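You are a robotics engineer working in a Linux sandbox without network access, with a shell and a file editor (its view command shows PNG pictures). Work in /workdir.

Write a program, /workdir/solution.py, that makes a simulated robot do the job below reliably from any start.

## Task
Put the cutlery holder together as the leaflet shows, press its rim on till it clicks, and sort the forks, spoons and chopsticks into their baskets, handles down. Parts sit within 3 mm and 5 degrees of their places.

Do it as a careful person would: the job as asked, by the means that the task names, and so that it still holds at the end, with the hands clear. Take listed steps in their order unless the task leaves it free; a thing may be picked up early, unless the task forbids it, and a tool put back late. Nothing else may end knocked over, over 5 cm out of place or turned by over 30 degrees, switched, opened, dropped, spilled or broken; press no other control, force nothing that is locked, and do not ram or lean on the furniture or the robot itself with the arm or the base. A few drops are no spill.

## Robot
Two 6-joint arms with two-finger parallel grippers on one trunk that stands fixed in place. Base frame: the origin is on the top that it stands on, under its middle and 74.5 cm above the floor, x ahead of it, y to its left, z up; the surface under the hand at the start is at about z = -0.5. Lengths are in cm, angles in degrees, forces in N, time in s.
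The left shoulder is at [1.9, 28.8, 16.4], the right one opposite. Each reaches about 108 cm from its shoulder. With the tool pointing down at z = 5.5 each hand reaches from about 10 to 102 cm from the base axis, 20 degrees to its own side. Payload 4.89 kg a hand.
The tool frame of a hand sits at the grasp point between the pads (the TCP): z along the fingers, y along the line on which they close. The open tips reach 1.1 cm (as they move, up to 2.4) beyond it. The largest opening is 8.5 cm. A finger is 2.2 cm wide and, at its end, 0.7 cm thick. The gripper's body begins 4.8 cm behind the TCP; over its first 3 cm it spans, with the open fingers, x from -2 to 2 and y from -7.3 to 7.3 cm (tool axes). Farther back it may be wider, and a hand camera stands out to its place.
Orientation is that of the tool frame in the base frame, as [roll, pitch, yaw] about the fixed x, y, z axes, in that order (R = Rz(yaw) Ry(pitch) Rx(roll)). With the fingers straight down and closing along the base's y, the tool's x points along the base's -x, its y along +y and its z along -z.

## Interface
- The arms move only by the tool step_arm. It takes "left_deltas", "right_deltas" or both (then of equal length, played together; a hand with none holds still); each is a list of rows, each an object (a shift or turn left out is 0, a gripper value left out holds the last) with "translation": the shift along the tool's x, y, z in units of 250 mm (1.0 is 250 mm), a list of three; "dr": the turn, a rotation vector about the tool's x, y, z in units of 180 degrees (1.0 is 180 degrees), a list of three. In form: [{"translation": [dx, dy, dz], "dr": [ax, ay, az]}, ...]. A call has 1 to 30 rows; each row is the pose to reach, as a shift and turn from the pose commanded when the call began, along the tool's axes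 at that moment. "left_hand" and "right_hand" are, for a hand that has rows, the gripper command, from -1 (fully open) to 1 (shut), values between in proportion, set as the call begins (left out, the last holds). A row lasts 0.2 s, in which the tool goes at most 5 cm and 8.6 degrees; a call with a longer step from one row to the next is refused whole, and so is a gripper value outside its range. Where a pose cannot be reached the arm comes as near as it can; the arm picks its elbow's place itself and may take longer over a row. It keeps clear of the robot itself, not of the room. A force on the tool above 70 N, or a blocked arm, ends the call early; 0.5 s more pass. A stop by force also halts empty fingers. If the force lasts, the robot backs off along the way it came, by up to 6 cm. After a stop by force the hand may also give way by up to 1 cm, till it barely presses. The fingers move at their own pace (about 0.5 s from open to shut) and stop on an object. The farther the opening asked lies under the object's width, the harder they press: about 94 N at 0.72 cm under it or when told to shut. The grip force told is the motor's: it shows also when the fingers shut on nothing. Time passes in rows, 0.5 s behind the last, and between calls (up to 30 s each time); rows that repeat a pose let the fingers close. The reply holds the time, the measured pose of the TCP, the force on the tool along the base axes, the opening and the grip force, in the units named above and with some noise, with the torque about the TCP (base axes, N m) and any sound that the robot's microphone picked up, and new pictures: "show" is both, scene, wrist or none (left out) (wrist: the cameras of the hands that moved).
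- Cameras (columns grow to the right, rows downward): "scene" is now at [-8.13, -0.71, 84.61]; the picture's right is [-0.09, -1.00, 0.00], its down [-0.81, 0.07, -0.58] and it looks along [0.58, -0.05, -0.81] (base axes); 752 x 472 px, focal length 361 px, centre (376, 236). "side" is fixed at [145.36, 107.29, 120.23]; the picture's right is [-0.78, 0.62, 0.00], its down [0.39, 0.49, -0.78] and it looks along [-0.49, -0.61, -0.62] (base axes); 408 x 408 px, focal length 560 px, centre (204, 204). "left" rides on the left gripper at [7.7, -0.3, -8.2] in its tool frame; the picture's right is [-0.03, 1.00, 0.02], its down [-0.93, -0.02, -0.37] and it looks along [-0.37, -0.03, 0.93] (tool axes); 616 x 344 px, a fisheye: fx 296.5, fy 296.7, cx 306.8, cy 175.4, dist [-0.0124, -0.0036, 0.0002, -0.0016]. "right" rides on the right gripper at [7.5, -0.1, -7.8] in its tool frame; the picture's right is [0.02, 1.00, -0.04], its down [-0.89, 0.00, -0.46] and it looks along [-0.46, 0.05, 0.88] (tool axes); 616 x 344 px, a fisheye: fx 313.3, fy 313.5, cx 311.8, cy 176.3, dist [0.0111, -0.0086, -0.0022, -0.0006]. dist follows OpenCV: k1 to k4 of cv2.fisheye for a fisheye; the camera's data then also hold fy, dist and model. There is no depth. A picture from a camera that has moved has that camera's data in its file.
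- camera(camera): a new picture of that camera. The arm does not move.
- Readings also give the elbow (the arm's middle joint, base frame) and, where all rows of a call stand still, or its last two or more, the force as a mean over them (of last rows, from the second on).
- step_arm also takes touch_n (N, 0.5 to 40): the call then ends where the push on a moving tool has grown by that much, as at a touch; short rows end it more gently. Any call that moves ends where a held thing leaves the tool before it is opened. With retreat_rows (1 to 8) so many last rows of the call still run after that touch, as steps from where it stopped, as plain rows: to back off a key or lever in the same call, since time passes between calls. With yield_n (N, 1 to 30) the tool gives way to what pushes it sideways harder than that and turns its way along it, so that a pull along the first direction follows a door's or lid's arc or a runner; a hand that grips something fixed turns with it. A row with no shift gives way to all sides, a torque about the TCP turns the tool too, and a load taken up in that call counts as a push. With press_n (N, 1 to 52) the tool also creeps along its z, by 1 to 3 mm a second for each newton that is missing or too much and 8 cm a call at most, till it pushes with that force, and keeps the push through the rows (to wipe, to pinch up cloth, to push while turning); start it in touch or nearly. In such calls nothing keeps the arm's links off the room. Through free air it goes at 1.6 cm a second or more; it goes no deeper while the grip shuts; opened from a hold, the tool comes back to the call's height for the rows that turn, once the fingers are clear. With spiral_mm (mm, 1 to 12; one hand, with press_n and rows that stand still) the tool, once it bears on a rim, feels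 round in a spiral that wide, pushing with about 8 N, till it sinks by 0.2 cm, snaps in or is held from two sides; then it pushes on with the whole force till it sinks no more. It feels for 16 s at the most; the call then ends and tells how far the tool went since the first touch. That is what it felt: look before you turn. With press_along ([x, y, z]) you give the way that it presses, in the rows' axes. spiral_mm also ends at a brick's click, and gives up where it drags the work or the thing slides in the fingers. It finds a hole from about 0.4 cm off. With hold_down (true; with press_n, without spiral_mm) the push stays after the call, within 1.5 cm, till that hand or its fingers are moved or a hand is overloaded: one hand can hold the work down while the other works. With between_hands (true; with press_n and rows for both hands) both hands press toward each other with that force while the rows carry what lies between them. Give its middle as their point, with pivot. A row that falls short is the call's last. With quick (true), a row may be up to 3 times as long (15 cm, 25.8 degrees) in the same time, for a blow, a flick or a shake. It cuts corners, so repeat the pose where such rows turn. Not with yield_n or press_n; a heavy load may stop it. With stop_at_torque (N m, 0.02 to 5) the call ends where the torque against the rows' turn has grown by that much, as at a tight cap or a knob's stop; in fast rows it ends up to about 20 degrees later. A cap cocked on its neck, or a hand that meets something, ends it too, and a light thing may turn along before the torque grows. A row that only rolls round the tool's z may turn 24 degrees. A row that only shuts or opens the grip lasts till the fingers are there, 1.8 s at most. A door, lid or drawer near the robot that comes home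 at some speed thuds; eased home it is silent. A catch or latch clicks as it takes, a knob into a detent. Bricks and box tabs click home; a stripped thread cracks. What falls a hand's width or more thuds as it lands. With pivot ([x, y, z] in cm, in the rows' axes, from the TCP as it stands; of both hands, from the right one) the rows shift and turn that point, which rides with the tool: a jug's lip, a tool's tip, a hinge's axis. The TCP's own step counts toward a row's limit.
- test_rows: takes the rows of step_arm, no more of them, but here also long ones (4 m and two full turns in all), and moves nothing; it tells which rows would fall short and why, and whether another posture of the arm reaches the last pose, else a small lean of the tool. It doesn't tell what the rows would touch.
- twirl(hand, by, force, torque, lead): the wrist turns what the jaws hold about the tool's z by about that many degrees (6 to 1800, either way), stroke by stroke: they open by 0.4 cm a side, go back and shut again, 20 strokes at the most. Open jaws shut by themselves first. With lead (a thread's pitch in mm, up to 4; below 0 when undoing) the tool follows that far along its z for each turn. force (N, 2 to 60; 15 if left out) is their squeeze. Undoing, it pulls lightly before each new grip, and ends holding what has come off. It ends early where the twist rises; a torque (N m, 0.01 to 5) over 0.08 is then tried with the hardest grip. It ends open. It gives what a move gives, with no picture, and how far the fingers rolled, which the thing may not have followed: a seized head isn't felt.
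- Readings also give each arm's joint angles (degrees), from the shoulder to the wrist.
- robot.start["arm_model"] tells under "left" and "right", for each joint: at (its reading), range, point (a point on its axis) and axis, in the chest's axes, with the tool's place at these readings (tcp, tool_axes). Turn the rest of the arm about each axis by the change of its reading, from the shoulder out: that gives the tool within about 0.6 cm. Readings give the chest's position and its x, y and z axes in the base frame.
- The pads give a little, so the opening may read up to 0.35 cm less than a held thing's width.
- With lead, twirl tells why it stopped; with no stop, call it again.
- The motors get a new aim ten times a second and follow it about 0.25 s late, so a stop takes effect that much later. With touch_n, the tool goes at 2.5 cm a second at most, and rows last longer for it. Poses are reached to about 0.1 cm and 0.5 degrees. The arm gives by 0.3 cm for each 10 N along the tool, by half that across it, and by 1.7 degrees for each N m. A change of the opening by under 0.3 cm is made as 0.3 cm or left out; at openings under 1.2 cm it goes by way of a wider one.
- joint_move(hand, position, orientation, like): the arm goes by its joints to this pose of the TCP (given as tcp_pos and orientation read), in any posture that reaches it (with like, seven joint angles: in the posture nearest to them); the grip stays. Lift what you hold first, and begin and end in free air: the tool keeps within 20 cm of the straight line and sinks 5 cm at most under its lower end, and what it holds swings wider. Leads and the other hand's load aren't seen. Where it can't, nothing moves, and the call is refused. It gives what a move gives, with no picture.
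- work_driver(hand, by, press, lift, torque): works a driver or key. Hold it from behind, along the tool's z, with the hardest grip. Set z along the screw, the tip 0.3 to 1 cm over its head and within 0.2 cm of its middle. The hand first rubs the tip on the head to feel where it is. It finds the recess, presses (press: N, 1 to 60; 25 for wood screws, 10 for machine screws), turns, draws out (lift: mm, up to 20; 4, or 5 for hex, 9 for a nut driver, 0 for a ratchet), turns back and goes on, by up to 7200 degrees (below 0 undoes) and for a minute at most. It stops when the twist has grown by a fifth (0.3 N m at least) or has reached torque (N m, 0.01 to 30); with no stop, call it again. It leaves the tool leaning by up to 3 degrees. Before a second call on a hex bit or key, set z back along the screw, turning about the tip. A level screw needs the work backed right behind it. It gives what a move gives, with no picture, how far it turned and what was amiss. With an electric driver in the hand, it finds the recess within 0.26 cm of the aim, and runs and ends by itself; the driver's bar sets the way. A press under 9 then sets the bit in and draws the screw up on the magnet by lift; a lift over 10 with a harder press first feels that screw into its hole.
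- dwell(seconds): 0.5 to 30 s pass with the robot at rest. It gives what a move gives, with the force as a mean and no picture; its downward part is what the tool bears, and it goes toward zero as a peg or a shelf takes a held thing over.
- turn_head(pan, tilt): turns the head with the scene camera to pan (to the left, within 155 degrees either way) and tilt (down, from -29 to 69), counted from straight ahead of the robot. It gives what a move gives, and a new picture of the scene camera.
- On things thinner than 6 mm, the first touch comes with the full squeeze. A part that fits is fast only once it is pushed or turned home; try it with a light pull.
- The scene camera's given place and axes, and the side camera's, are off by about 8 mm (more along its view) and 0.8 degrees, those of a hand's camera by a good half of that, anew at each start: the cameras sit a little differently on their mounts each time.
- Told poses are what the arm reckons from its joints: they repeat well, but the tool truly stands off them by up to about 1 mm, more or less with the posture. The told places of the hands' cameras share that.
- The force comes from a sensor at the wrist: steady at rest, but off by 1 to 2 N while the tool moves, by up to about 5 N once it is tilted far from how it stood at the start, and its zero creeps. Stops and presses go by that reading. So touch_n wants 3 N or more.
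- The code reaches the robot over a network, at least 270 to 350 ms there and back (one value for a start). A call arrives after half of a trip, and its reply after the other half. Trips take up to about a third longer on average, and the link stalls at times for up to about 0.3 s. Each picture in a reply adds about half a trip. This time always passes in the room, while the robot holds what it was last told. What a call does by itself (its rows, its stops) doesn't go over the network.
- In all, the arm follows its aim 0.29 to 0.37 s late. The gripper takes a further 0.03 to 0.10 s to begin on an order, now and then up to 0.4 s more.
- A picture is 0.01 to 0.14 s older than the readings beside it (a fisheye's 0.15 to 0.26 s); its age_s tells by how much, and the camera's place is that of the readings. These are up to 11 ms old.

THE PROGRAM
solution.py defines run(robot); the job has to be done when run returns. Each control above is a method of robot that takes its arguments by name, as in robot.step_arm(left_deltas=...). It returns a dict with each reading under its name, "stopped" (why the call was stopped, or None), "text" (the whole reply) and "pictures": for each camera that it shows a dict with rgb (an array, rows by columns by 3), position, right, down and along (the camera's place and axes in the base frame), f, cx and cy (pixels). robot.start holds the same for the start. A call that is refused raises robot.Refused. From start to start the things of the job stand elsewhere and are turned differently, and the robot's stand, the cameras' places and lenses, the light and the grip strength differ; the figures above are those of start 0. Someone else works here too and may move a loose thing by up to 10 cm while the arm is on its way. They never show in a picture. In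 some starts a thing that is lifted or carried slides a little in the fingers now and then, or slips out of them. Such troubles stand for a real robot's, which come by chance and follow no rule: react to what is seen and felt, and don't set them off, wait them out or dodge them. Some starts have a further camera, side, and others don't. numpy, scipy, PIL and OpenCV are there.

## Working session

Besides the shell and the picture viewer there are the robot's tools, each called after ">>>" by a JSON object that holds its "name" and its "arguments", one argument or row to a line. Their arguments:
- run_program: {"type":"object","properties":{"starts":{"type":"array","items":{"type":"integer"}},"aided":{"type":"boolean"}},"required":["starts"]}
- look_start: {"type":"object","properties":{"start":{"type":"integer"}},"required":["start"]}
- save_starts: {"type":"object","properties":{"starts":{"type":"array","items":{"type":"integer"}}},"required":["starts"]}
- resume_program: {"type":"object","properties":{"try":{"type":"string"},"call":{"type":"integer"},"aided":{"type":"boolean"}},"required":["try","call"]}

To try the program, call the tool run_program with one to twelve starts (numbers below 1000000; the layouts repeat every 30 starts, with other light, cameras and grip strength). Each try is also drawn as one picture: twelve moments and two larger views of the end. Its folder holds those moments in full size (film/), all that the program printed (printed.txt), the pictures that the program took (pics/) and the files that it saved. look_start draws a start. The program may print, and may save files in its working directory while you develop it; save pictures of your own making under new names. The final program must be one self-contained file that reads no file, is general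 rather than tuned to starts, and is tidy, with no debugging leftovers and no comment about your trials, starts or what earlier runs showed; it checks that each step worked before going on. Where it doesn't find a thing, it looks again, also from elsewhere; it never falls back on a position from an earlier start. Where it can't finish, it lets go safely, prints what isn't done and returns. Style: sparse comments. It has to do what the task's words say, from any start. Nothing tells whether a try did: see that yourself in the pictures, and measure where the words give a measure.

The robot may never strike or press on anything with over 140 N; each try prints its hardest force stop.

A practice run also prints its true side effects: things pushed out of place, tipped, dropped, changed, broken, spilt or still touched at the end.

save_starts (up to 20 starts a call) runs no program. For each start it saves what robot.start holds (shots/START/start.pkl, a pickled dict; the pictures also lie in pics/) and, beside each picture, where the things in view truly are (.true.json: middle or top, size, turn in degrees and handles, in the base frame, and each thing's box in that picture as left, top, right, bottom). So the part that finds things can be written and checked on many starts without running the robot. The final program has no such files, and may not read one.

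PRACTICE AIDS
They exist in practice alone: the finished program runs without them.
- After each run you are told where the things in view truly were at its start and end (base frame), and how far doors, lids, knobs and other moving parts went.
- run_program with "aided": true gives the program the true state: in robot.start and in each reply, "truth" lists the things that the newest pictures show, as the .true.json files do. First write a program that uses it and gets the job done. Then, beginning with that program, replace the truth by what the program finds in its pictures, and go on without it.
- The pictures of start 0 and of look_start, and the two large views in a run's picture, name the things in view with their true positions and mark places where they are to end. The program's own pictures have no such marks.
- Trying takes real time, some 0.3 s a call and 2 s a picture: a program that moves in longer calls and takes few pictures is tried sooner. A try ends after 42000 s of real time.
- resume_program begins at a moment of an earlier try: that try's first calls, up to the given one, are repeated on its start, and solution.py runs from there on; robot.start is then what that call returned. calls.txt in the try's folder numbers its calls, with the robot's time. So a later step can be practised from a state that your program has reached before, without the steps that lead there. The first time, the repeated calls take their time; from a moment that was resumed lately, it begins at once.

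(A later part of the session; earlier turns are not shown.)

```bash
cd /workdir && sed -n 1,260p src/60_job.py
```

```text
# ---------------------------------------------------------------- handling

class Plan:
    """Which arm takes which thing how, and the way (a row of its poses) that it then goes."""

    def __init__(self, cost=np.inf, thing=None, arm=None, grasp=None, way=None):
        self.cost, self.thing, self.arm, self.grasp, self.way = cost, thing, arm, grasp, way

    def __lt__(self, other):
        return self.cost < other.cost

    def __bool__(self):
        return bool(np.isfinite(self.cost))


def way_down(pose, height=7):
    return np.array([shift(z=height) @ pose, pose])


class Handling:
    """Taking things up and setting them down."""

    def __init__(self, cell):
        self.cell = cell

    def costs(self, thing, ways, grasps):
        """For each arm, grasp and way how awkward it is; infinite where it can't be done."""
        costs = np.zeros((2, len(grasps), len(ways))) + [[grasp.cost] for grasp in grasps]
        for i, arm in enumerate(self.cell.arms):
            for opening in {grasp.opening for grasp in grasps}:
                chosen = [j for j, grasp in enumerate(grasps) if grasp.opening == opening]
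                poses = np.array([way @ grasps[j].pose for j in chosen for way in ways])
                room = arm.room(poses, opening, [thing, "mat"])
                angles = np.nan_to_num(arm.linkage.angles(poses[:, -1]))
                strain = (((angles - [0, 10, 110, 0, 0, 0]) / [60, 45, 70, 90, 70, 170]) ** 2).sum(1)
                costs[i, chosen] += np.where(room > 0, strain + 3 * (0.8 - room).clip(0), np.inf).reshape(len(chosen), -1)
        return costs

    def grip_frame(self, thing):
        """The thing's pose, raised as far as needed to keep the finger tips off what it lies on."""
        ground = self.cell.level
        if apply(thing.pose, thing.shape.points())[:, 2].min() < ground - 0.6 * MAT:
            ground -= MAT
        return shift(z=max(0, ground - thing.place[2])) @ thing.pose

    def choose(self, thing, grasps, ways, way_costs):
        total = self.costs(thing, [way_down(self.grip_frame(thing))], grasps) + way_costs
        lifted = shift(z=4.5) @ thing.pose
        for arm, costs in zip(self.cell.arms, total):
            costs[arm.brushes([box.at(lifted) for box in thing.shape.boxes], lifted @ [grasp.pose for grasp in grasps])] += 20
        i, j, k = np.unravel_index(total.argmin(), total.shape)
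        return Plan(total.min(), thing, self.cell.arms[i], grasps[j], ways[k])

    def plans(self, kind, ways, dislike):
        """The best direct plan; failing that, the best plan to lay a thing where it can be taken better."""
        things = self.cell.loose(kind)
        if not things:
            raise Trouble(f"no {kind.name} was found")
        final = [grasp for grasp in GRASPS[kind] if grasp.final]
        placing = self.costs(things[0], ways, [grasp.slim() for grasp in final]) + dislike
        direct, detour = min(self.choose(thing, final, ways, placing) for thing in things), Plan()
        for thing in [] if direct else things:
            spots = self.free_spots(thing)
            if spots:
                onward = (self.costs(thing, spots, final) + placing.min(2, keepdims=True)).min((0, 1))
                best = np.argsort(onward)[:12]
                spots = [spots[k] for k in best]
                detour = min(detour, self.choose(thing, GRASPS[kind], spots, self.costs(thing, spots, GRASPS[kind]) + onward[best]))
        return direct, detour

    def free_spots(self, thing):
        tray, points = self.cell.tray.pose, thing.shape.points(2)
        others = Boxes([box.at(other.pose) for other in self.cell.things if other is not thing for box in other.shape.boxes])
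        spots = [flat(x, y, -points[:, 2].min(), yaw) for x in (12, 15, -9.5) for y in (0, -8, 8) for yaw in range(0, 360, 30)]
        return [way_down(tray @ spot) for spot in spots
                if others.distances(apply(tray @ spot, points)).min() > 2 and abs(apply(spot, points)[:, 0] - 3).max() < 16]

    def fetch(self, kind, ways, dislike=0.0):
        """Takes up a thing of this kind so that it can go one of these ways."""
        for _ in range(5):
            direct, detour = self.plans(kind, ways, dislike)
            if not (direct or detour):
                self.make_room(lambda: min(self.plans(kind, ways, dislike)))
            elif self.take(direct or detour):
                if direct:
                    return direct.arm, direct.way
                self.set_down(detour.arm, [detour.way[-1] @ detour.grasp.pose])
        raise Trouble(f"the {kind.name} is out of reach")

    def inspect(self, arm, target, tool, distance=25):
        arm.grip(WIDEST)
        across = yaw_of(tool @ turn(z=90))
        offsets = sorted(cone(distance, 22, (across, across + 180)), key=lambda offset: np.linalg.norm(target + offset - arm.linkage.base))
        offsets += [offset for slant in (10, 30, 45, 60) for far in (30, 22) for offset in cone(far, slant, range(180, -180, -45))]
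        view = arm.look(target, offsets, near=tool)
        if view is None:
            raise Trouble(f"the {arm.name} camera cannot get a close look")
        return view

    def confirm(self, thing, views):
        """Fits the thing to close views. False if it lies well off where it was seen, or is of another kind."""
        expected, kind = thing.pose, thing.kind
        thing.pose, score = thing.on_either_face(lambda face: kind.refit(face, views, expected))
        if score < 0.5 or agreement(thing.shape, views[-1:], thing.pose) < 0.4:
            self.cell.things.remove(thing)
            raise Trouble(f"the {thing.name} is not where it was")
        twin = LOOKALIKES.get(kind)
        if twin and twin.refit(twin.shape, views, thing.pose)[1] > score + 0.05:
            thing.name, thing.shape, thing.kind = twin.name, twin.shape, twin
        return thing.kind is kind and displacement(thing.shape, expected, thing.pose) < 2

    def take(self, plan):
        """False if a close look shows that the thing lies otherwise than the plan has it."""
        arm, thing, grasp = plan.arm, plan.thing, plan.grasp
        views = [self.inspect(arm, apply(thing.pose, (0, 0, thing.shape.boxes[0].high[2])), thing.pose @ grasp.pose)]
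        if not self.confirm(thing, views):
            return False
        arm.grip(grasp.opening)
        arm.travel(shift(z=5.5) @ self.grip_frame(thing) @ grasp.pose)
        if not self.confirm(thing, views + [arm.picture()]):
            return False
        tool = self.grip_frame(thing) @ grasp.pose
        arm.glide(shift(*3.4 * thing.pose[:3, 2]) @ tool)
        if not arm.feel(tool, 5, 0.4) and isinstance(thing.kind, Piece):
            if apply(thing.pose, thing.shape.point(grasp.point[0]))[2] < self.grip_frame(thing)[2, 3] + 0.6:
                arm.feel(shift(z=-0.4) @ tool, 3, 0.1)
        if gap(arm.pose, tool)[0] < 0.7:
            error = inv(arm.pose) @ thing.pose @ grasp.pose
            arm.hold, arm.source = twist([error[0, 3], 0, error[2, 3], 0, rotvec(error)[1], 0]) @ inv(grasp.pose), arm.pose
            if max(grasp.width - 0.45, 0.26) < arm.grip(0) < grasp.width + 0.45:
                arm.load, arm.held_width = thing, arm.width
                arm.rise(4)
                return True
        grasp.cost += 1.5
        arm.grip(grasp.opening)
        arm.rise(7)
        raise Trouble(f"the fingers missed the {thing.name}")

    def set_down(self, arm, tools):
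        """Sets the load down at the first of these poses of the tool that can be reached."""
        for tool in tools:
            if sum(gap(arm.pose, shift(z=4) @ tool)) < 2 or arm.reach(shift(z=4) @ tool):
                arm.feel(tool, 4, 0.25)
                return self.let_go(arm)
        raise Trouble(f"there is no place to set the {arm.load.name} down")

    def let_go(self, arm):
        thing = arm.load
        thing.pose, arm.load = arm.pose @ arm.hold, None
        arm.grip(min(arm.width + 1.5, WIDEST))
        arm.rise(6)

    def view_piece(self, arm):
        """A piece in the hand shows well only from the side, to the other hand's camera."""
        watcher, middle = arm.other, (arm.pose @ arm.hold)[:3, 3]
        watcher.grip(WIDEST)
        views = [watcher.look(middle, [offset for far, slant in ((22, 65), (25, 50), (32, 60), (34, 40))
                                       for offset in cone(far, slant, arm.linkage.inward * np.array(bearings))])
                 for bearings in ((125, 140, 110), (85, 70, 55))]
        if not watcher.park() or not any(views):
            raise Trouble(f"the {arm.load.name} in the hand cannot be seen")
        return [view for view in views if view]

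    def check_load(self, arm, views):
        """Sees how the load now sits between the fingers."""
        thing, pose = arm.load, arm.pose @ arm.hold
        slack = (1, 0.1, 0.5, 1, 8, 0.5) if abs(arm.hold[1, 1]) > 0.7 else (0.1, 1, 1, 5, 0.3, 0.3)

        def fit(face):
            fits = [refine(face.on_any_ground(), views, pose, slack, reaches) for reaches in ((4, 3, 2), (9, 6, 3, 2), (16, 10, 6, 3, 2))]
            if best_fit(fits)[1] < 0.7 or displacement(face, pose, best_fit(fits)[0]) > 0.25:
                slides = [twist([x, 0, z + 1, 0, pitch, 0]) @ shift(z=-1) for x in (-0.7, 0, 0.7) for z in (-0.7, 0, 0.7) for pitch in range(-24, 25, 8)]
                fits += [refine(face.on_any_ground(), views, arm.pose @ slide @ arm.hold, slack) for slide in slides]
            return best_fit(fits, 0.06)

        seen, score = thing.on_either_face(fit)
        moved = displacement(thing.shape, pose, seen)
        note('load', thing.name, ps(inv(pose) @ seen), '%.2f' % score, len(views), thing.kind.faces.index(thing.shape))
        if score < (0.33 if moved < 0.5 else 0.42) or thing.kind not in PIECES and gap(pose, seen)[1] > 4:
            raise Trouble(f"the {thing.name} is not in the hand as it was")
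        if moved > 0.25:
            arm.hold = inv(arm.pose) @ seen

    def make_room(self, replan):
        """Slides the leaflet's stand aside, to where it hinders the arms least."""
        cell, options = self.cell, []
        start = cell.leaflet.pose
        for distance in (6, -6, 11, -11, 16, -16, 21, -21):
            goal = shift(*distance * cell.tray.pose[:3, 1]) @ start
            if abs(goal[1, 3]) < 13 and self.leaflet_stops(goal):
                cell.set_leaflet(goal)
                rest = [self.choose(thing, GRASPS[thing.kind], [None], 0).cost for thing in cell.loose(*KINDS)]
                options.append(Plan(replan().cost + np.minimum(rest, 10).sum() + abs(distance) / 8, way=goal))
                cell.set_leaflet(start)
        if not min(options, default=None):
            raise Trouble("there is no room to work")
        self.move_leaflet(min(options).way)

    def plan_slide(self, start, goal):
        cell, leaflet = self.cell, self.cell.leaflet
        actual, costs = leaflet.pose, 0
        way = [blend(start, goal, share) for share in np.linspace(0, 1, 5)]
        foot = Boxes([LEAFLET_FOOT.at(pose) for pose in way])
        if any(foot.distances(apply(thing.pose, thing.shape.points(2))).min() < 0.3 for thing in cell.loose(*KINDS)):
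            return Plan()
        cell.set_leaflet(start, way)
        for leaflet.pose in way:
            costs = costs + self.costs(None, [leaflet.pose @ SHEET @ way_down(np.eye(4), 6)], LEAFLET_GRASPS)
        cell.set_leaflet(actual)
        i, j, _ = np.unravel_index(costs.argmin(), costs.shape)
        return Plan(costs.min(), leaflet, cell.arms[i], LEAFLET_GRASPS[j], way)

    def leaflet_stops(self, goal):
        """Where the hand lets go of the leaflet on its way: at the goal only, if one grip will do."""
        for count in (2, 3, 4):
            stops = [blend(self.cell.leaflet.pose, goal, share) for share in np.linspace(0, 1, count)]
            if all(map(self.plan_slide, stops, stops[1:])):
                return stops[1:]
        return []

    def move_leaflet(self, goal):
        for stop in self.leaflet_stops(goal) or [goal]:
            self.slide_leaflet(stop)

    def slide_leaflet(self, goal):
        plan = self.plan_slide(self.cell.leaflet.pose, goal)
        if not plan:
            raise Trouble("the leaflet cannot be moved")
        arm, leaflet, grasp = plan.arm, plan.thing, plan.grasp
        tool = leaflet.pose @ SHEET @ grasp.pose
        away = shift(*6 * (leaflet.pose @ SHEET)[:3, 2])
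        self.cell.set_leaflet(leaflet.pose, plan.way)
        grasp.cost += 3
        arm.grip(grasp.opening)
        arm.travel(away @ tool)
        try:
            if not arm.feel(tool, 4):
                arm.grip(0)
                arm.rise(0.4)
                note('lifted', arm.reading('contact_force'), arm.reading('moment'))
                arm.feel(shift(z=0.4) @ goal @ SHEET @ grasp.pose, 15)
                arm.feel(shift(z=-0.4) @ arm.pose, 15)
                self.cell.set_leaflet(shift(*(arm.pose - tool)[:2, 3]) @ leaflet.pose)
                grasp.cost -= 3
        finally:
            arm.grip(grasp.opening)
            arm.glide(away @ arm.pose)
        note('leaflet', ps(leaflet.pose))
        arm.grip(WIDEST)
        self.cell.set_leaflet(self.cell.measure_leaflet(arm))
        note('leaflet', ps(leaflet.pose))


# ---------------------------------------------------------------- the job

class Job(Handling):
    def __init__(self, cell):
        super().__init__(cell)
```

```bash
cd /workdir && sed -n 260,480p src/60_job.py; cat dev/rec.py dev/trace.py
```

```text
        super().__init__(cell)
        self.troubles, self.leaflet_home = 0, None

    def attempt(self, step, check, tries=5):
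        """Repeats a step till the check finds it done."""
        reason = None
        for _ in range(tries):
            try:
                if reason:
                    self.tidy_up()
                    if check():
                        return
                    self.cell.look_again(130 * self.troubles)
                    self.troubles += 1
                step()
                if check():
                    return
                reason = Trouble("it did not end in its place")
            except Trouble as trouble:
                reason = trouble
            note('RETRY', reason)
            print('retry:', reason)
        raise reason

    def tidy_up(self):
        for arm in self.cell.arms:
            if arm.load:
                self.set_down(arm, [arm.source] + [way[-1] @ inv(arm.hold) for way in self.free_spots(arm.load)])
            if arm.pose[2, 3] < self.cell.level + 16:
                arm.go(shift(z=self.cell.level + 17 - arm.pose[2, 3]) @ arm.pose)

    def nearest_arm(self, place):
        return min(self.cell.arms, key=lambda arm: np.linalg.norm(arm.pose[:3, 3] - place))

    def place_part(self, kind, seat, height):
        target = self.cell.tray.pose @ seat
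        arm, (high, low) = self.fetch(kind, [way_down(target @ flat(0, 0, height, yaw), 2.5) for yaw in (0, 180)])

        def standoff():
            return (arm.pose @ arm.hold)[2, 3] - target[2, 3]

        def lower():
            touched = arm.feel(shift(z=-standoff() - 0.5) @ arm.pose, 6, 0.35)
            note('seat', ps(inv(target) @ arm.pose @ arm.hold), arm.reading('contact_force'))
            return touched and abs(standoff()) < 0.35

        arm.travel(high @ inv(arm.hold))
        for _ in range(3):
            self.check_load(arm, [arm.picture()])
            arm.glide(low @ inv(arm.hold), 1)
            arm.step([low @ inv(arm.hold)] * 2)
            if lower() or lower() or arm.press(12, spiral_mm=3) and lower():
                return self.let_go(arm)
            arm.rise(height + 2.5 - standoff(), 1)
        raise Trouble(f"the {kind.name} does not go into its place")

    def view_holder(self, arm, seat):
        top = apply(self.cell.tray.pose @ seat, (0, 0, SLEEVE_HEIGHT))
        arm.grip(WIDEST)
        views = [arm.look(top, cone(22, 20, bearings) + cone(28, 20, bearings) + cone(32, 35, bearings))
                 for bearings in ((150, -150, 90), (-60, 60, -90))]
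        return [view for view in views if view]

    def check_holder(self, free_arm, views):
        """Slanting views serve only to tell that the holder has stayed put; in doubt it is viewed from above."""
        cell, expected = self.cell, self.cell.crown.pose
        pose, score = cell.fit_holder(views, cell.crown)
        note('glance', ps(inv(expected) @ pose), '%.2f' % score)
        if score < 0.58 or displacement(TRAY.shape, expected, pose) > 0.7:
            shows = cell.track_holder(self.view_holder(free_arm, SEATS[1]), least=0.3) or score > 0.4
            if not free_arm.park() or not shows or displacement(TRAY.shape, expected, cell.crown.pose) > 1.5:
                raise Trouble("the holder is not where it was")

    def part_is_home(self, kind, seat):
        cell, views = self.cell, self.view_holder(self.nearest_arm((self.cell.tray.pose @ seat)[:3, 3]), seat)
        top = {SLEEVE: Thing(kind.name, SLEEVE.shape, cell.tray.pose @ seat, SLEEVE), RIM: Thing(kind.name, HOLDER.shape, cell.tray.pose, HOLDER)}
        if not cell.track_holder(views, top.get(kind)) and kind in top or not kind.sits_at(views, cell.tray.pose @ seat):
            return False
        cell.settle(kind, cell.tray.pose @ seat)
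        return True

    def press_rim(self):
        """Presses on each cross bar, harder and harder till the rim has clicked."""
        arm = self.nearest_arm(self.cell.tray.place)
        arm.grip(0)
        for y in (-PITCH / 2, PITCH / 2):
            tools = [self.cell.tray.pose @ pointing((0, y, HOLDER_HEIGHT + tip_reach(0)), yaw) for yaw in (0, 90, 180, 270)]
            tool = tools[(arm.effort(tools) + 999 * (arm.room([[shift(z=3) @ tool] for tool in tools], 0) < 0)).argmin()]
            arm.travel(shift(z=3) @ tool)
            if not arm.feel(shift(z=-0.6) @ tool, 4, 0.25) or gap(arm.pose, tool)[0] > 0.45:
                arm.rise(4)
                raise Trouble("the rim was not felt where it was seen")
            note('rim', ps(inv(tool) @ arm.pose), arm.reading('contact_force'))
            for force in (25, 35, 45, 52):
                arm.press(force, 10)
                if self.rim_has_clicked():
                    break
            note('rim', force, ps(inv(tool) @ arm.pose), arm.reading('contact_force'))
            arm.rise(3)

    def rim_has_clicked(self):
        return "snap" in self.cell.sounds or "click" in self.cell.sounds

    def way_in(self, kind, slot, swing, lean):
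        """The piece's poses: beside the holder, over the slot, at its mouth, and inside."""
        return np.array([self.cell.tray.pose @ slot @ shift(x, 0, BASKET_HEIGHT + z) @ turn(x=-tilt) @ turn(z=swing) @ kind.shape.upright()
                         for x, z, tilt in ((8.5, 3.2, lean), (0, 3.2, lean), (0, -0.5, lean), (0, -5.2, 0))])

    def place_piece(self, kind, seat, slot):
        cell, swings = self.cell, np.array([0, 4, 10, 20, 30, -10, -20])
        lean = 7 if slot[1] > 0 and kind is not CHOPSTICK else 0
        arm, way = self.fetch(kind, [self.way_in(kind, seat @ shift(*slot), swing, lean) for swing in swings], abs(swings) / 4)
        beside, over, mouth, inside = inv(cell.tray.pose) @ way @ inv(kind.shape.upright())

        def tool(stage):
            return cell.tray.pose @ stage @ arm.load.shape.upright() @ inv(arm.hold)

        arm.travel(tool(beside))
        for _ in range(2):
            views = self.view_piece(arm)
            self.check_load(arm, views)
            arm.glide(tool(beside))
            self.check_holder(arm.other, [*views, arm.picture()])
            arm.glide(tool(over))
            if not arm.feel(tool(mouth), 4, 0.25):
                arm.feel(tool(inside), 4, 0.25)
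            note('in', (arm.pose - tool(inside))[:3, 3], arm.reading('contact_force'), arm.width)
            if gap(arm.pose, tool(inside))[0] < 1.5:
                return self.leave_in_slot(arm)
            arm.glide(tool(over), 1)
            arm.glide(tool(beside))
        raise Trouble(f"the {kind.name} does not go into its slot")

    def leave_in_slot(self, arm):
        """Lets go and draws back level, just over the basket's tab, so that a head resting on the fingers slides off."""
        self.cell.things.remove(arm.load)
        arm.load = None
        arm.grip(arm.width + 0.8)
        hand, back = arm.outfit(), unit(-arm.pose[:2, 2])
        over_tab = (apply(arm.pose, hand[:, :3])[:, 2] - hand[:, 3]).min() - (self.cell.level + TRAY_FLOOR + TAB_HEIGHT)
        if over_tab < 0.7:
            arm.rise(0.8 - over_tab, 0.5)
        arm.glide(shift(*3 * back) @ arm.pose, 0.5)
        arm.glide(shift(*4 * back, 7) @ arm.pose)

    def piece_is_home(self, kind, basket, seat, slot):
        cell = self.cell
        cell.settle(kind, cell.tray.pose @ seat @ shift(*slot))
        for swing in (0, 30, -30):
            mouth = apply(cell.tray.pose @ seat, (*slot, BASKET_HEIGHT))
            arm = self.nearest_arm(mouth)
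            arm.grip(WIDEST)
            view = arm.look(mouth, [offset for far in (27, 32) for slant in (20, 12, 4)
                                    for offset in cone(far, slant, [yaw_of(cell.tray.pose) + swing])])
            if view and cell.track_holder([view], least=0.3):
                if basket.is_filled(view, cell.tray.pose @ seat, slot):
                    note('stands', kind.name, ps(cell.tray.pose), apply(seat, (*slot, 0))[:2])
                    return True
                cell.forget(kind, cell.tray.pose @ seat @ shift(*slot))
                return False
        raise Trouble("the holder is not where it was")

    def steps(self):
        """The leaflet's steps: what each is called, how it is done and how it is checked."""
        parts = [(basket, seat, SLEEVE_HEIGHT + 0.5) for basket, seat in zip(BASKETS, SEATS)]
        for kind, seat, height in [(SLEEVE, SEATS[1], 1.5), *parts, (RIM, SEATS[1] @ shift(z=RIM_SEAT), 3.1)]:
            yield f"fitting the {kind.name}", partial(self.place_part, kind, seat, height), partial(self.part_is_home, kind, seat)
        yield "pressing the rim on", self.press_rim, self.rim_has_clicked
        for kind, basket, seat in zip(PIECES, BASKETS, SEATS):
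            for number, slot in enumerate(SLOTS, 1):
                yield (f"sorting {kind.name} {number}", partial(self.place_piece, kind, seat, slot),
                       partial(self.piece_is_home, kind, basket, seat, slot))

    def begin(self, tries=3):
        try:
            self.cell.get_bearings()
            self.leaflet_home = self.cell.leaflet.pose
        except Trouble as trouble:
            note('RETRY', trouble)
            if tries == 1:
                raise
            self.begin(tries - 1)

    def empty_hands(self):
        try:
            self.tidy_up()
        except Trouble:
            for arm in self.cell.arms:
                if arm.load:
                    arm.feel(shift(z=self.cell.level - arm.pose[2, 3]) @ arm.pose, 4)
                    self.let_go(arm)

    def leaflet_is_home(self):
        return self.leaflet_home is None or gap(self.cell.leaflet.pose, self.leaflet_home)[0] < 2

    def put_leaflet_back(self):
        if not self.leaflet_is_home():
            self.attempt(partial(self.move_leaflet, self.leaflet_home), self.leaflet_is_home)

    def do(self):
        left = list(self.steps())
        try:
            self.begin()
            while left:
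                self.attempt(*left[0][1:])
                left.pop(0)
        except Trouble as trouble:
            print(f"Stopped: {trouble}. Not done: {', '.join(name for name, _, _ in left)}.")
        for chore in [self.empty_hands, self.put_leaflet_back, *(arm.park for arm in self.cell.arms)] if self.cell.tray else []:
            try:
                chore()
            except Trouble as trouble:
                print(f"Not tidied up: {trouble}.")
        if not left:
            print("The holder is assembled and the cutlery is sorted.")


def run(robot):
    Job(Cell(robot)).do()


# ---- development only
import pickle as _pk, traceback as _tb, time as _tm
np.set_printoptions(suppress=True, precision=2, linewidth=170)
_LOG = []
def ps(T): return 'None' if T is None else '%s%s' % (T[:3, 3].round(2), rotvec(T).round(1))
_NOTES = []
def note(*a): _NOTES.append('#%d ' % len(_LOG) + ' '.join(map(str, a)))
class _Rec:
    def __init__(s, robot): s._r = robot; s.start = robot.start; s.Refused = robot.Refused
    def __getattr__(s, n):
        def f(**k):
            try: r = getattr(s._r, n)(**k)
            except s.Refused as e:
                _LOG.append((n, k, str(e))); note('REFUSED', e); raise
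            c = dict(r); c['pictures'] = {a: {x: y for x, y in p.items() if x != 'rgb'} for a, p in (r.get('pictures') or {}).items()}
            _LOG.append((n, k, c))
            extra = [l for l in r['text'].split('\n') if l and not l.startswith(('left', 'right', 'clock', 'chest', 'head', 'taken', 'truth'))]
            if extra: note('TEXT', ' / '.join(extra).replace("the force on the tool changed by as much as was asked; the commanded pose now lies on the row's line, as far along as the tool got", 'touch')[:300])
            return r
        return f
def _fmt(x):
    if isinstance(x, np.ndarray) and x.shape == (4, 4): return ps(x)
    if isinstance(x, (list, tuple)): return '(' + ','.join(map(_fmt, x[:6])) + ')'
    if isinstance(x, (float, np.floating)): return '%.2f' % x
    if hasattr(x, 'name'): return x.name + (ps(x.pose) if isinstance(x, Thing) else '')
    return str(x)[:80] if isinstance(x, (str, int, np.ndarray, np.bool_, type(None))) else type(x).__name__
def _trace(cls, names):
    for n in names.split():
        if not hasattr(cls, n): continue
        def mk(n, f):
            def g(s, *a, **k):
                try: r = f(s, *a, **k)
                except Trouble as e: note(n, _fmt(a), 'TROUBLE', e); raise
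                note(getattr(s, 'name', ''), n, _fmt(a), '->', _fmt(r)); return r
            return g
        setattr(cls, n, mk(n, getattr(cls, n)))
TRACE
_run = run
def run(robot):
    t = _tm.time(); c = _tm.process_time()
    try: _run(_Rec(robot))
    except Exception: print(_tb.format_exc().splitlines()[-1]); note(_tb.format_exc())
    finally:
        _pk.dump((robot.start, _LOG), open('log.pkl', 'wb')); open('notes.txt', 'w').write('\n'.join(_NOTES) + '\n')
        print('real %.0f s, cpu %.0f s' % (_tm.time() - t, _tm.process_time() - c))
_trace(Cell,'touch_tray')
_trace(Handling,'confirm set_down slide_leaflet')
_g = Arm.grip
def _grip(s, w):
    r = _g(s, w)
    if w == 0: note('shut', s.name, r)
    return r
Arm.grip = _grip
_fm = Cell.fit_mount
def _fit_mount(s, arm, *a):
    r = _fm(s, arm, *a); note('MOUNT', arm.name, np.r_[arm.mount[:3, 3], rotvec(arm.mount)].round(4).tolist(), '%.2f' % r, ps(s.tray.pose)); return r
Cell.fit_mount = _fit_mount
_tk = Handling.take
def _take(s, p):
    note('PLAN', p.thing.name, p.arm.name, 'tilt %.0f' % -np.degrees(np.arcsin(p.grasp.pose[2, 0])), 'open', p.grasp.opening, 'cost %.1f' % p.cost)
    r = _tk(s, p); note('take (%s,%s,Grasp) ->' % (p.arm.name, _fmt(p.thing)) if r else 'REPLAN'); return r
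Handling.take = _take
_ts = Cell.take_stock
def _stock(s, *a, **k):
    _ts(s, *a, **k); note('STOCK', ' '.join('%s(%.0f,%.0f,%.1f)' % (t.name[:2], *t.place[:2], t.place[2] - s.level) for t in s.loose(*KINDS)))
Cell.take_stock = _stock
```

```bash
cd /workdir && cat dbg.py && cat t3.py t4.py && cat dry.py dry_extra.py dry.sh feas.py nt.sh ev.sh; ls runs | tail -30
```

```text
import glob,pickle,json,time,os,sys
for f in sorted(glob.glob('/workdir/src/*.py')): exec(compile(open(f).read(),f,'exec'))
np.set_printoptions(suppress=True,precision=2,linewidth=170)
def loadpic(f):
    d=json.load(open(f[:-4]+'.json')); d['rgb']=cv2.imread(f)[:,:,::-1].copy(); return d
def draw(view,items,sc=2,reach=3,gamma=0.7,crop=None):
    im=cv2.resize((255*(view.rgb.clip(0,255)/255)**gamma).astype(np.uint8)[:,:,::-1],None,fx=sc,fy=sc,interpolation=cv2.INTER_CUBIC)
    P=lambda uv:tuple(np.round(((uv+.5)*sc-.5)*16).astype(int)); al=[]
    for shape,T in items:
        f=shape.match(view,T,reach)
        for p,uv,s in zip(view.project(apply(T,f[0])),f[2],f[3]):
            cv2.circle(im,P(p),20,(0,255,255),-1,cv2.LINE_AA,4); al.append(p)
            if s>0: cv2.line(im,P(p),P(uv),(255,0,255),1,cv2.LINE_AA,4)
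    if crop:
        c=(np.min(al,0)+np.max(al,0))/2*sc if al else np.array(im.shape[1::-1])/2
        im=cv2.getRectSubPix(im,crop,tuple(map(float,np.round(c)-.5)))
    return im
def sheet(ims,cols,out='/workdir/v/a.png'):
    ims=list(ims)
    h=max(i.shape[0] for i in ims);w=max(i.shape[1] for i in ims)
    ims=[cv2.copyMakeBorder(np.ascontiguousarray(i),0,h-i.shape[0],0,w-i.shape[1],0) for i in ims]
    while len(ims)%cols: ims.append(np.zeros_like(ims[0]))
    cv2.imwrite(out,np.vstack([np.hstack(ims[i:i+cols]) for i in range(0,len(ims),cols)]))
def ps(T): return '%s %s'%(T[:3,3].round(2),rotvec(T).round(1))
def label(im,t): im=np.ascontiguousarray(im); cv2.putText(im,str(t),(3,13),0,0.45,(0,255,255),1); return im
def loadsurvey(d):
    tray,leaf,out=pickle.load(open(d+'/survey.pkl','rb')); V=[]
    for o in out:
        v=View.__new__(View); v.__dict__=o; v.rgb=v.rgb.astype(np.float32); v.blinds=Boxes([Box(*b) for b in o['blinds']]+[b.at(leaf) for b in LEAFLET.boxes]); V.append(v)
    return tray,leaf,V
SURV=sorted(os.path.dirname(f) for f in glob.glob('/workdir/runs/*/survey.pkl'))
def startof(d): return int(d.rstrip('/').split('start')[-1])
from truth import truth
class Log:
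    def __init__(s,d):
        s.d=d=glob.glob('/workdir/runs/'+d)[-1] if not os.path.isdir(d) else d; s.start,s.calls=pickle.load(open(d+'/log.pkl','rb'))
    def readings(s,n):
        r=dict(s.start)
        for c in s.calls[:n]:
            if isinstance(c[2],dict): r.update(c[2])
        return r
    def tool(s,n,h):
        r=s.readings(n); T=shift(*r[h+'_tcp_pos']); T[:3,:3]=Rotation.from_euler('xyz',r[h+'_orientation'],degrees=True).as_matrix(); return T
    def pic(s,n):
        h,p=next(iter(s.calls[n-1][2]['pictures'].items())); f=sorted(glob.glob('%s/pics/*_%s.png'%(s.d,h)),key=lambda f:int(os.path.basename(f).split('_')[0]))[sum(1 for c in s.calls[:n] if isinstance(c[2],dict) and h in c[2]['pictures'])]; return h,dict(p,rgb=cv2.imread(f)[:,:,::-1].copy())
    def shots(s): return [(n+1,c[1]['camera']) for n,c in enumerate(s.calls) if c[0]=='camera']
    def view(s,n,mount=np.eye(4)):
        r=s.readings(n); return View(s.pic(n)[1],mount,[b.at(s.tool(n,h)) for h in ('left','right') for b in finger_boxes(r[h+'_width'])])
import re
def mounts(L):
    txt=open(L.d+'/notes.txt').read(); return {m[0]:twist(np.array(eval(m[1]))) for m in re.findall(r'MOUNT (\w+) (\[.*?\])',txt)}
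def P(s):
    v=np.array(re.findall(r'-?\d+\.?\d*',s),float); return twist(v)
def lview(L,n): return L.view(n,mounts(L)[L.calls[n-1][1]['camera']])
def takes(L):
    txt=open(L.d+'/notes.txt').read(); out=[]
    for n,h,name,p in re.findall(r'#(\d+) +take \((\w+),([a-z ]+)(\[.*?\]\[.*?\]),Grasp\) ->',txt):
        n=int(n); k=max(j for j in range(n) if L.calls[j][1].get(h+'_hand')==1.0); out.append((n,h,name,P(p),inv(L.tool(k,h))@P(p)))
    return out
def calls(L,a,b):
    for n in range(a,b+1):
        c=L.calls[n-1]; r=c[2]; h='left' if 'left_deltas' in c[1] else 'right'
        if c[0]=='camera': print(n,'cam',c[1]['camera']); continue
        print(n,h[0],len(c[1].get(h+'_deltas',[])),{k[-6:]:np.round(v,2) for k,v in c[1].items() if 'deltas' not in k and k!='press_along'} or '',r.get(h+'_tcp_pos'),r.get(h+'_contact_force'),r.get(h+'_width'),(r.get('stopped') or '')[11:17],r.get('heard',''))
def piece_blinds(L,n,H):
    txt=open(L.d+'/notes.txt').read(); out=[]; K={k.name:k for k in KINDS}
    for m,name,sl in re.findall(r'#(\d+) stands (\w+) \[.*?\]\[.*?\] \[(.*?)\]',txt):
        if int(m)<n:
            k=K[name]; half=(0.3,0.3) if k is CHOPSTICK else (0.5,1.2)
            out.append(Box((-half[0],-half[1],0),(*half,np.ptp(k.shape.spine[:,0])+.4),H@shift(*map(float,sl.split()[:2]),.6)))
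    for m,h,name,p,hold in takes(L):
        if m<n and not any(c[1].get(h+'_hand',1)<1 for c in L.calls[m:n]) and L.readings(n)[h+'_width']>.2:
            out+=[b.at(L.tool(n,h)@hold) for b in K[name].shape.boxes]
    return out
HOLDERS=(('019_start36',flat(43.2,1.6,.17,-5.5)),('019_start31',flat(44.9,-3.2,.37,2.7)),('019_start35',flat(47.55,3.6,.02,3.2)))
def notes(L): return open(L.d+'/notes.txt').read()
def tray0(L): return P(re.findall(r'MOUNT \w+ \[.*?\] \S+ (.*)',notes(L))[-1])
def holder(L): return P(re.findall(r'stands \w+ (\[.*?\]\[.*?\])',notes(L))[-1])
def moves(L):
    lk={h:Linkage(np.add(L.start["chest position"], L.start["arm_model"][h]["point"][0])) for h in ('left','right')}
    for n,c in enumerate(L.calls,1):
        if c[0]=='step_arm' and isinstance(c[2],dict):
            h='left' if 'left_deltas' in c[1] else 'right'; r=c[2]
            T=shift(*r[h+'_tcp_pos']); T[:3,:3]=Rotation.from_euler('xyz',r[h+'_orientation'],degrees=True).as_matrix()
            a=lk[h].angles(T[None]); cs,rad=lk[h].spheres(a,hand_spheres(r[h+'_width'])); yield n,h,T,a[0],cs[0],rad,r
def crop(L,n,p,sc=2.2,size=(620,400)):
    v=lview(L,n); c=v.project(np.array(p,float)); im=cv2.resize((255*(v.rgb/255)**.7).astype(np.uint8)[:,:,::-1],None,fx=sc,fy=sc,interpolation=cv2.INTER_CUBIC)
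    return label(cv2.getRectSubPix(im,size,tuple(map(float,c*sc))),'%s #%d'%(L.d[-3:],n))
from dbg import *
import builtins; builtins.note=lambda *a:None
for r in ('021_start142','021_start143'):
    L=Log(r); H=tray0(L); st=[int(n) for n in re.findall(r'#(\d+) STOCK',notes(L))]
    for n in st[-4:]:
        V=[lview(L,k) for k in [k for k,h in L.shots() if k<=n][-6:]]; t=time.time()
        f=sorted(RED_BASKET.find(V,H[:3,3],(32,62)),key=lambda f:-f[1])
        print(r,n,' | '.join('%s tilt %.0f x-up %.2f dir %.0f %.2f'%(apply(t.pose,(0,0,5.2)).round(1),tilt_of(t.pose),abs(t.pose[2,0]),np.degrees(np.arctan2(t.pose[1,2],t.pose[0,2])),s) for t,s in f[:2]),'%.1fs'%(time.time()-t))
from dbg import *
import builtins; builtins.note=lambda *a:None
def surveys(L):
    txt=notes(L); n=int(re.search(r'#(\d+) STOCK',txt)[1]); sh=[k for k,h in L.shots() if k<=n]
    last=L.calls[sh[-1]-1][1]['camera']; a=[k for k in sh if L.calls[k-1][1]['camera'] not in (last,'scene')]
    return [lview(L,k) for k in a[-3:]+sh[-3:]]
if __name__=='__main__':
  for d in sys.argv[1:]:
    L=Log(d); V=surveys(L); H=tray0(L); s=''
    for k in KINDS:
        f=sorted(k.find(V,H[:3,3],(32,62)),key=lambda f:-f[1]); u=[]
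        for t,sc in f:
            if not any((abs(apply(inv(r.pose), t.place)[:2]) < (12, 0.6)).all() for r,_ in u): u.append((t,sc))
        s+=' %s %.2f/%.2f'%(k.name[:2],u[k.count-1][1] if len(u)>=k.count else 0,u[k.count][1] if len(u)>k.count else 0)
    print(d[5:],s,flush=True)
# kinematic dry run: no pictures, ideal execution
from feas import *
import traceback
import builtins; builtins.note=lambda *a:None
class Fake(FR):
    def __init__(s,i): super().__init__(i); s.n=0; s.t=0
    def step_arm(s,**k):
        r={'stopped':None,'text':'','heard':'snap'}; s.n+=1
        for a in s.cell.arms:
            rows=k.get(a.name+'_deltas')
            if not rows: continue
            s.t+=.2*len(rows)+.9
            Ts=[a.pose@twist(np.r_[np.array(d['translation'])*25,np.array(d['dr'])*180]) for d in rows]; T=Ts[-1]
            assert len(rows)<=30 and all(gap(A,B)[0]<=5 and gap(A,B)[1]<=8.6 for A,B in zip([a.pose]+Ts,Ts))
            if 'touch_n' not in k:
                ang=a.linkage.angles(np.array(Ts))
                if not a.linkage.allows(ang).all(): OUT.append('LIMIT@'+traceback.extract_stack()[-6].name)
                else:
                    c,rad=a.linkage.spheres(ang,a.outfit()); d=(Boxes([b.at(s.cell.leaflet.pose) for b in LEAFLET.boxes]).distances(c)-rad).min()
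                    o=a.clearance(Ts)[:,-1].min()
                    if (d<-.3 and a.width!=.2) or o<-.5: OUT.append('HIT%.1f/%.1f@%s'%(d,o,traceback.extract_stack()[-6].name))
            r[a.name+'_tcp_pos']=T[:3,3]; r[a.name+'_orientation']=Rotation.from_matrix(T[:3,:3]).as_euler('xyz',degrees=True)
            if a.name+'_hand' in k: r[a.name+'_width']=(1-k[a.name+'_hand'])*4.25 or s.w
        return r
OUT=[]
class FV:
    project=lambda s,p:p
    sample=lambda s,p:np.full(p.shape,200.)
Arm.picture=lambda s:FV()
Cell.track_holder=lambda *a,**k:True
Basket.is_filled=lambda *a:True
Kind.sits_at=Basket.sits_at=lambda s,v,p:len(v)>0
_fe=Arm.feel
def fe(s,g,force=5,pace=.5):
    if force==6 and s.load: _fe(s,shift(z=.5)@g); return True
    if traceback.extract_stack()[-2].name=='press_rim': _fe(s,shift(z=.6)@g); return True
    return _fe(s,g,force,pace)
Arm.feel=fe
Handling.confirm=lambda *a,**k:1
def cl(s,arm,v):
    if len(v)==1 and isinstance(arm.load.kind,Piece): OUT[-1]+='!'
def ch(s,arm,v):
    if os.environ.get('CH'): OUT[-1]+='h%d'%len(s.view_holder(arm,SEATS[1])); arm.park() or OUT.append('TROUBLE-park')
Job.check_holder=ch
Handling.check_load=cl
import dbg
dbg.refine=lambda shape,views,T,*a,**k:(T,1.0 if views else 0)
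_ml=Cell.measure_leaflet
def ml(s,*a): _ml(s,*a); return s.leaflet.pose
Cell.measure_leaflet=ml
_sl=Handling.slide_leaflet
def sl(s,g): OUT.append('SLIDE%+.0f'%(g[1,3]-s.cell.leaflet.pose[1,3])); s.cell.robot.w=.2; _sl(s,g)
Handling.slide_leaflet=sl
_t=Handling.take
def take(s,p):
    s.cell.robot.w=p.grasp.width; OUT.append('%s%s%d'%(p.thing.name[:2],p.arm.name[0].upper(),-round(np.degrees(np.arcsin(p.grasp.pose[2,0]))))); return _t(s,p)
Handling.take=take
def att(s,step,check):
    try: step(),check() or OUT.append('TROUBLE-check')
    except Trouble as e: OUT.append('TROUBLE %s %s'%(e,[f.name for f in traceback.extract_tb(e.__traceback__)][1:])); raise
Job.attempt=att
dbg.print=lambda t:OUT.append('TROUBLE'+t) if 'tidied' in t else 0
_d=Handling.set_down
def sd(s,arm,*a): OUT[-1]+='>'; return _d(s,arm,*a)
Handling.set_down=sd
Cell.get_bearings=lambda s:None
if os.path.exists('dry_extra.py'): exec(open('dry_extra.py').read())
for i in map(int,sys.argv[1:]):
    c=world(i); c.robot=Fake(i); c.robot.cell=c; OUT.clear(); t0=time.time()
    try: Job(c).do()
    except Trouble as e: OUT.append('TROUBLE %s %s'%(e,[f.name for f in traceback.extract_tb(e.__traceback__)][2:]))
    print(i,' '.join(OUT).replace('> ','>'),'| %ds cpu %d'%(c.robot.t,time.time()-t0),flush=True)
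_tr=Arm.travel
def tr(s,g):
    try: _tr(s,g)
    except Trouble: OUT.append('[from %s %s to %s %s]'%(s.linkage.angles(s.pose[None]).round(),why(s,[s.pose],None,()),s.linkage.angles(g[None]).round(),why(s,[g],None,()))); raise
Arm.travel=tr
_mr=Handling.make_room
def mr(s,f):
    try: _mr(s,f)
    except Trouble:
        k=min((t.kind for t in s.cell.loose(*KINDS)),key=KINDS.index)
        for t in s.cell.loose(k): OUT.append('{%s %s take %s spots %d}'%(t.name,t.place.round(),np.isfinite(s.costs(t,[way_down(t.pose)],GRASPS[k])).sum((1,2)),len(s.free_spots(t))))
        raise
Handling.make_room=mr
_sl2=Handling.slide_leaflet
def sl2(s,g):
    _sl2(s,g)
    for a in s.cell.arms:
        an=a.linkage.angles(a.pose[None]); c,rad=a.linkage.spheres(an,a.outfit()); d=(Boxes([b.at(s.cell.leaflet.pose) for b in LEAFLET.boxes]).distances(c)-rad)
        if d.min()<0.2: OUT.append('HIT-rest %s %s %s %.1f -> %s'%(a.name,an.round(),np.unravel_index(d.argmin(),d.shape),d.min(),a.linkage.angles(a.rest[None]).round()))
Handling.slide_leaflet=sl2
#!/bin/bash
export OMP_NUM_THREADS=1 OPENBLAS_NUM_THREADS=1; cd /workdir
echo ${@:-$(seq 0 29)} | xargs -n 1 -P 2 timeout 250 python dry.py | sort -n > v/dry.txt
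grep -c . v/dry.txt; grep -E 'TROUBLE|HIT|LIMIT' v/dry.txt | sed -E 's/^([0-9]+) .*( [^ ]+ [^ ]+ \[from)/\1 ..\2/' | cut -c1-400
grep -oE '^[0-9]+|SLIDE[^ ]*|cpu.*' v/dry.txt | tr '\n' ' '
from dbg import *
LAY=pickle.load(open('/workdir/layout.pkl','rb'))
KN={'sleeve':(SLEEVE,4.2,90),'green':(GREEN_BASKET,5.2,90),'blue':(BLUE_BASKET,5.2,90),'red fork':(RED_BASKET,5.2,90),'red chop':(CHOPSTICK,1.1,0),'cream spoon':(SPOON,.6,0),'cream fork':(FORK,.6,0)}
MEAS={19:(26.0,10.2,0.7),3:(30.5,13.0,6.5),7:(30.7,15.6,-1.8),9:(26.1,-9.4,-1.1),29:(28.6,-8.6,-5.5),2:(30.5,-8.6,8.7),13:(37.1,12.3,-3.6),0:(34.0,-3.8,4.6)}
class FR:
    Refused=KeyError
    def __init__(s,i): s.start=pickle.load(open('/workdir/shots/%d/start.pkl'%i,'rb'))
def world(i):
    c=Cell(FR(i)); tr=truth(i); z=[t for t in tr if 'sleeve' in t['name']][0]['centre'][2]-4.2
    tray,leaf=LAY[i][:2]; tray=flat(*tray[:2,3],z,yaw_of(tray)); x,y,a=MEAS.get(i,(*leaf[:2,3],yaw_of(leaf))); leaf=flat(x,y,z-MAT,a)
    c.tray,c.leaflet=Thing('tray',TRAY.shape,tray,TRAY,True),Thing('leaflet',LEAFLET,leaf); c.things=[c.tray,c.leaflet,Thing('rim',RIM.shape,tray@shift(-10),RIM)]
    for t in tr:
        for k,(kind,h,dy) in KN.items():
            if k in t['name']: c.things.append(Thing(kind.name,kind.shape,flat(*t['centre'][:2],t['centre'][2]-h,t['yaw']+dy),kind)); break
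    c.set_leaflet(leaf); return c
def why(arm,poses,outfit,ignore):
    c=arm.cell; r=arm.clearance(poses,outfit,ignore).min(0); away=[*ignore,*(a.load for a in c.arms)]
    names=['post','behind','wall','top']+['unk']*len(c.unknown)+[t.name for t in c.things if t not in away for b in t.shape.boxes]+['self','other']
    return 'reach' if r.min()<-90 else '%s %.1f'%(names[r.argmin()],r.min())
#!/bin/bash
# nt.sh run [from-pattern]
sed -n "/${2:-STOCK}/,\$p" /workdir/runs/$1/notes.txt | grep -v '^    ' | sed -e 's/  */ /g' -e 's/\[ /[/g' -e 's/stopped in row [0-9]* //' -e 's/ -> None//' -e 's/; the commanded pose is now the measured one//' | grep -v "TEXT hardest" | sed -e "s, / hardest press.*so far: [0-9]*,," | cut -c1-200
#!/bin/bash
# ev.sh run [before]: what led to each retry
./nt.sh $1 | grep -v "touch$\|STOCK\|File\|Traceback\|left the tool$" | grep -B${2:-3} "RETRY" | sed -e 's/(View\(,View\)*)//' -e 's/TROUBLE.*/T/' -e 's/,Grasp) ->//' -e 's/chopstick/ch/' | cut -c1-${3:-100}
018_start34
018_start35
018_start36
019_start31
019_start35
019_start36
020_start120
020_start121
020_start122
020_start123
020_start124
020_start125
020_start127
020_start128
020_start129
020_start130
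020_start131
020_start132
021_start133
021_start134
021_start135
021_start136
021_start137
021_start138
021_start139
021_start140
021_start141
021_start142
021_start143
021_start144
```

```bash
cd /workdir && cp -r src /tmp/src_021 && ./nt.sh 021_start134 | grep -v "touch$" | sed -n 1,60p | cut -c1-150; cat t5.py | head -30
```

```text
#59 STOCK sp(56,42,0.0) fo(56,-20,-0.2) sp(57,-12,-0.1) ch(44,42,0.1) fo(54,-31,-0.3) sp(54,30,-0.0) fo(57,52,-0.0) sl(61,8,0.0) sp(56,-25,-0.3) ch(40
#59 PLAN sleeve left tilt 0 open 8.5 cost 0.8
#61 confirm (sleeve[60.7 7.76 0.27][0. 0. 6.6],(View)) -> True
#63 confirm (sleeve[60.69 7.79 0.27][0. 0. 6.6],(View,View)) -> True
#66 shut left 6.79
#67 take (left,sleeve[60.69 7.79 0.27][0. 0. 6.6],Grasp) ->
#69 load sleeve [-0. 0.12 0.03][-0.1 0. 0.2] 0.85 1 0
#72 seat [-0.05 0.02 0.1 ][-0.1 0.2 -0.1] [0.5 0.1 -1.8]
#79 holder [-0.06 -0. 0. ][0. 0. 0.1] 0.87
#79 sits sleeve 0.87
#79 PLAN green basket right tilt 0 open 3.0 cost 1.0
#82 confirm (green basket[35.61 -16.1 0.26][-0.4 0. -6. ],(View)) -> True
#85 confirm (green basket[35.64 -16.01 0.18][0.3 0.1 -5.8],(View,View)) -> True
#88 shut right 0.39
#89 take (right,green basket[35.64 -16.01 0.18][0.3 0.1 -5.8],Grasp) ->
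#91 load green basket [-0.03 -0.09 -0.05][-0.2 -0. -0. ] 0.92 1 0
#94 seat [0.03 0.06 7.69][0.3 -0.1 0. ] [0.1 0.3 -0.8]
#96 seat [0.05 -0.01 -0.04][0. -0.1 0.3] [-0.3 -0.2 1.2]
#103 holder [-0.04 -0.01 0. ][0. 0. -0.1] 0.83
#103 sits green basket 0.77
#103 PLAN blue basket right tilt 0 open 3.0 cost 4.1
#105 confirm (blue basket[32.24 39.56 0.16][-0.2 -0.1 -62.3],(View)) -> True
#108 confirm (blue basket[32.3 39.6 0.17][0.3 -0.3 -62.4],(View,View)) -> True
#111 shut right 0.39
#112 take (right,blue basket[32.3 39.6 0.17][0.3 -0.3 -62.4],Grasp) ->
#114 load blue basket [-0.03 0. 0. ][0. -0. -0.] 0.91 1 0
#118 seat [-0.08 0.05 -0.09][0.2 0. 0. ] [0.1 -0.3 0.9]
#125 holder [-0.01 0. 0. ][0. 0. 0.] 0.82
#125 sits blue basket 0.79
#125 PLAN red basket left tilt 0 open 3.0 cost 3.0
#130 confirm (red basket[30.09 -35.26 -0.18][1.8 -12.9 16.6],(View)) -> True
#133 confirm (red basket[30.09 -35.25 -0.09][1.9 -12.6 16.5],(View,View)) -> True
#136 shut left 0.39
#137 take (left,red basket[30.09 -35.25 -0.09][1.9 -12.6 16.5],Grasp) ->
#139 load red basket [-0.02 -0.02 -0.01][-0.3 0. 0. ] 0.95 1 0
#143 seat [-0.01 0.13 -0.12][0.3 -0. -0.3] [-0.3 0.3 0.4]
#150 holder [0.11 -0.6 0. ][0. 0. 0.3] 0.73
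#150 sits red basket 0.62
#150 PLAN rim left tilt 0 open 3.0 cost 0.4
#152 confirm (rim[35.3 10.32 0.27][0. 0. 0.4],(View)) -> True
#155 confirm (rim[35.28 10.31 0.27][0. 0. 0.3],(View,View)) -> True
#158 shut left 0.82
#159 take (left,rim[35.28 10.31 0.27][0. 0. 0.3],Grasp) ->
#161 load rim [0.1 0.01 -0.18][0.5 -0.2 0.2] 0.84 1 0
#164 seat [0.02 -0. 0.29][0.4 -0.2 0. ] [0.2 0. 1.8]
#171 holder [-0.07 0.25 0. ][0. 0. 0.2] 0.76
#171 sits rim 0.66
#172 shut left 0.0
#174 rim [-0.01 -0.03 -0.23][-0.1 -0. 0.1] [0. 0.8 0.7]
#178 rim 52 [0.06 -0.12 -0.16][0.5 0. 0. ] [-9.8 4.8 52.5]
#183 rim [0.04 -0. -0.43][0.1 -0.4 0.1] [0.7 0.4 0.6]
#187 rim 52 [0.09 -0.1 -0.4 ][0.5 -0.1 0.2] [-8.5 3.2 51.5]
#190 RETRY it did not end in its place
#205 holder [0.14 0.06 0. ][0. 0. -0.1] 0.60
#205 STOCK sp(56,-25,-0.0) sp(57,-12,-0.1) sp(56,42,-0.0) fo(56,-20,-0.0) ch(45,-21,0.1) ch(41,-21,0.1) sp(54,30,-0.1) fo(54,-31,-0.1) ch(40,41,-0.0) 
#206 shut right 0.0
#208 rim [-0.02 0.02 -0.17][0. 0.1 -0.1] [0. -0.4 0.8]
#212 rim 52 [-0.11 0.1 -0.15][-0.2 -0.3 -0.2] [-7.7 -5.8 51.3]
#217 rim [-0.04 0.06 -0.4 ][-0.1 0. -0.1] [-0.3 0.2 1.1]
#221 rim 52 [-0.1 0.12 -0.35][-0.3 -0.3 0. ] [-7. -6.5 52.8]
from dbg import *
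TR=json.load(open('trays.json')); ims=[]; out={}
for i in sorted(map(int,os.listdir('shots'))):
    v=View(loadpic(f'shots/{i}/pics/000_scene.png')); x,y,yaw,z=TR[str(i%30)]; t=time.time()
    g=TRAY_STENCIL.guesses(v,np.array([48,0,.3]),(20,30),3); T0,b=refine(TRAY,[v],g[0][0],reaches=(4,3,2))
    T,a=max((refine(LEAFLET,[v],T0@shift(-17,dy,-.8),reaches=(12,8,4,3)) for dy in (-12,-8,-4,0,4,8,12)),key=lambda r:r[1])
    print(i,'%.2f %.2f %.1f %.2f'%(g[0][1],g[1][1],np.hypot(T0[0,3]-x,T0[1,3]-y),b),(inv(T0)@T)[:2,3].round(1),round(yaw_of(inv(T0)@T),1),round(a,2),apply(T@SHEET,[[0,21,29.7],[0,-21,29.7]])[:,:2].ravel().round(0),'%.1f'%(time.time()-t))
    out[i]=(T0,T)
    if i<30: ims.append(draw(v,[(LEAFLET,T)],1,crop=(320,150)))
sheet(ims,5); pickle.dump(out,open('layout.pkl','wb'))
```

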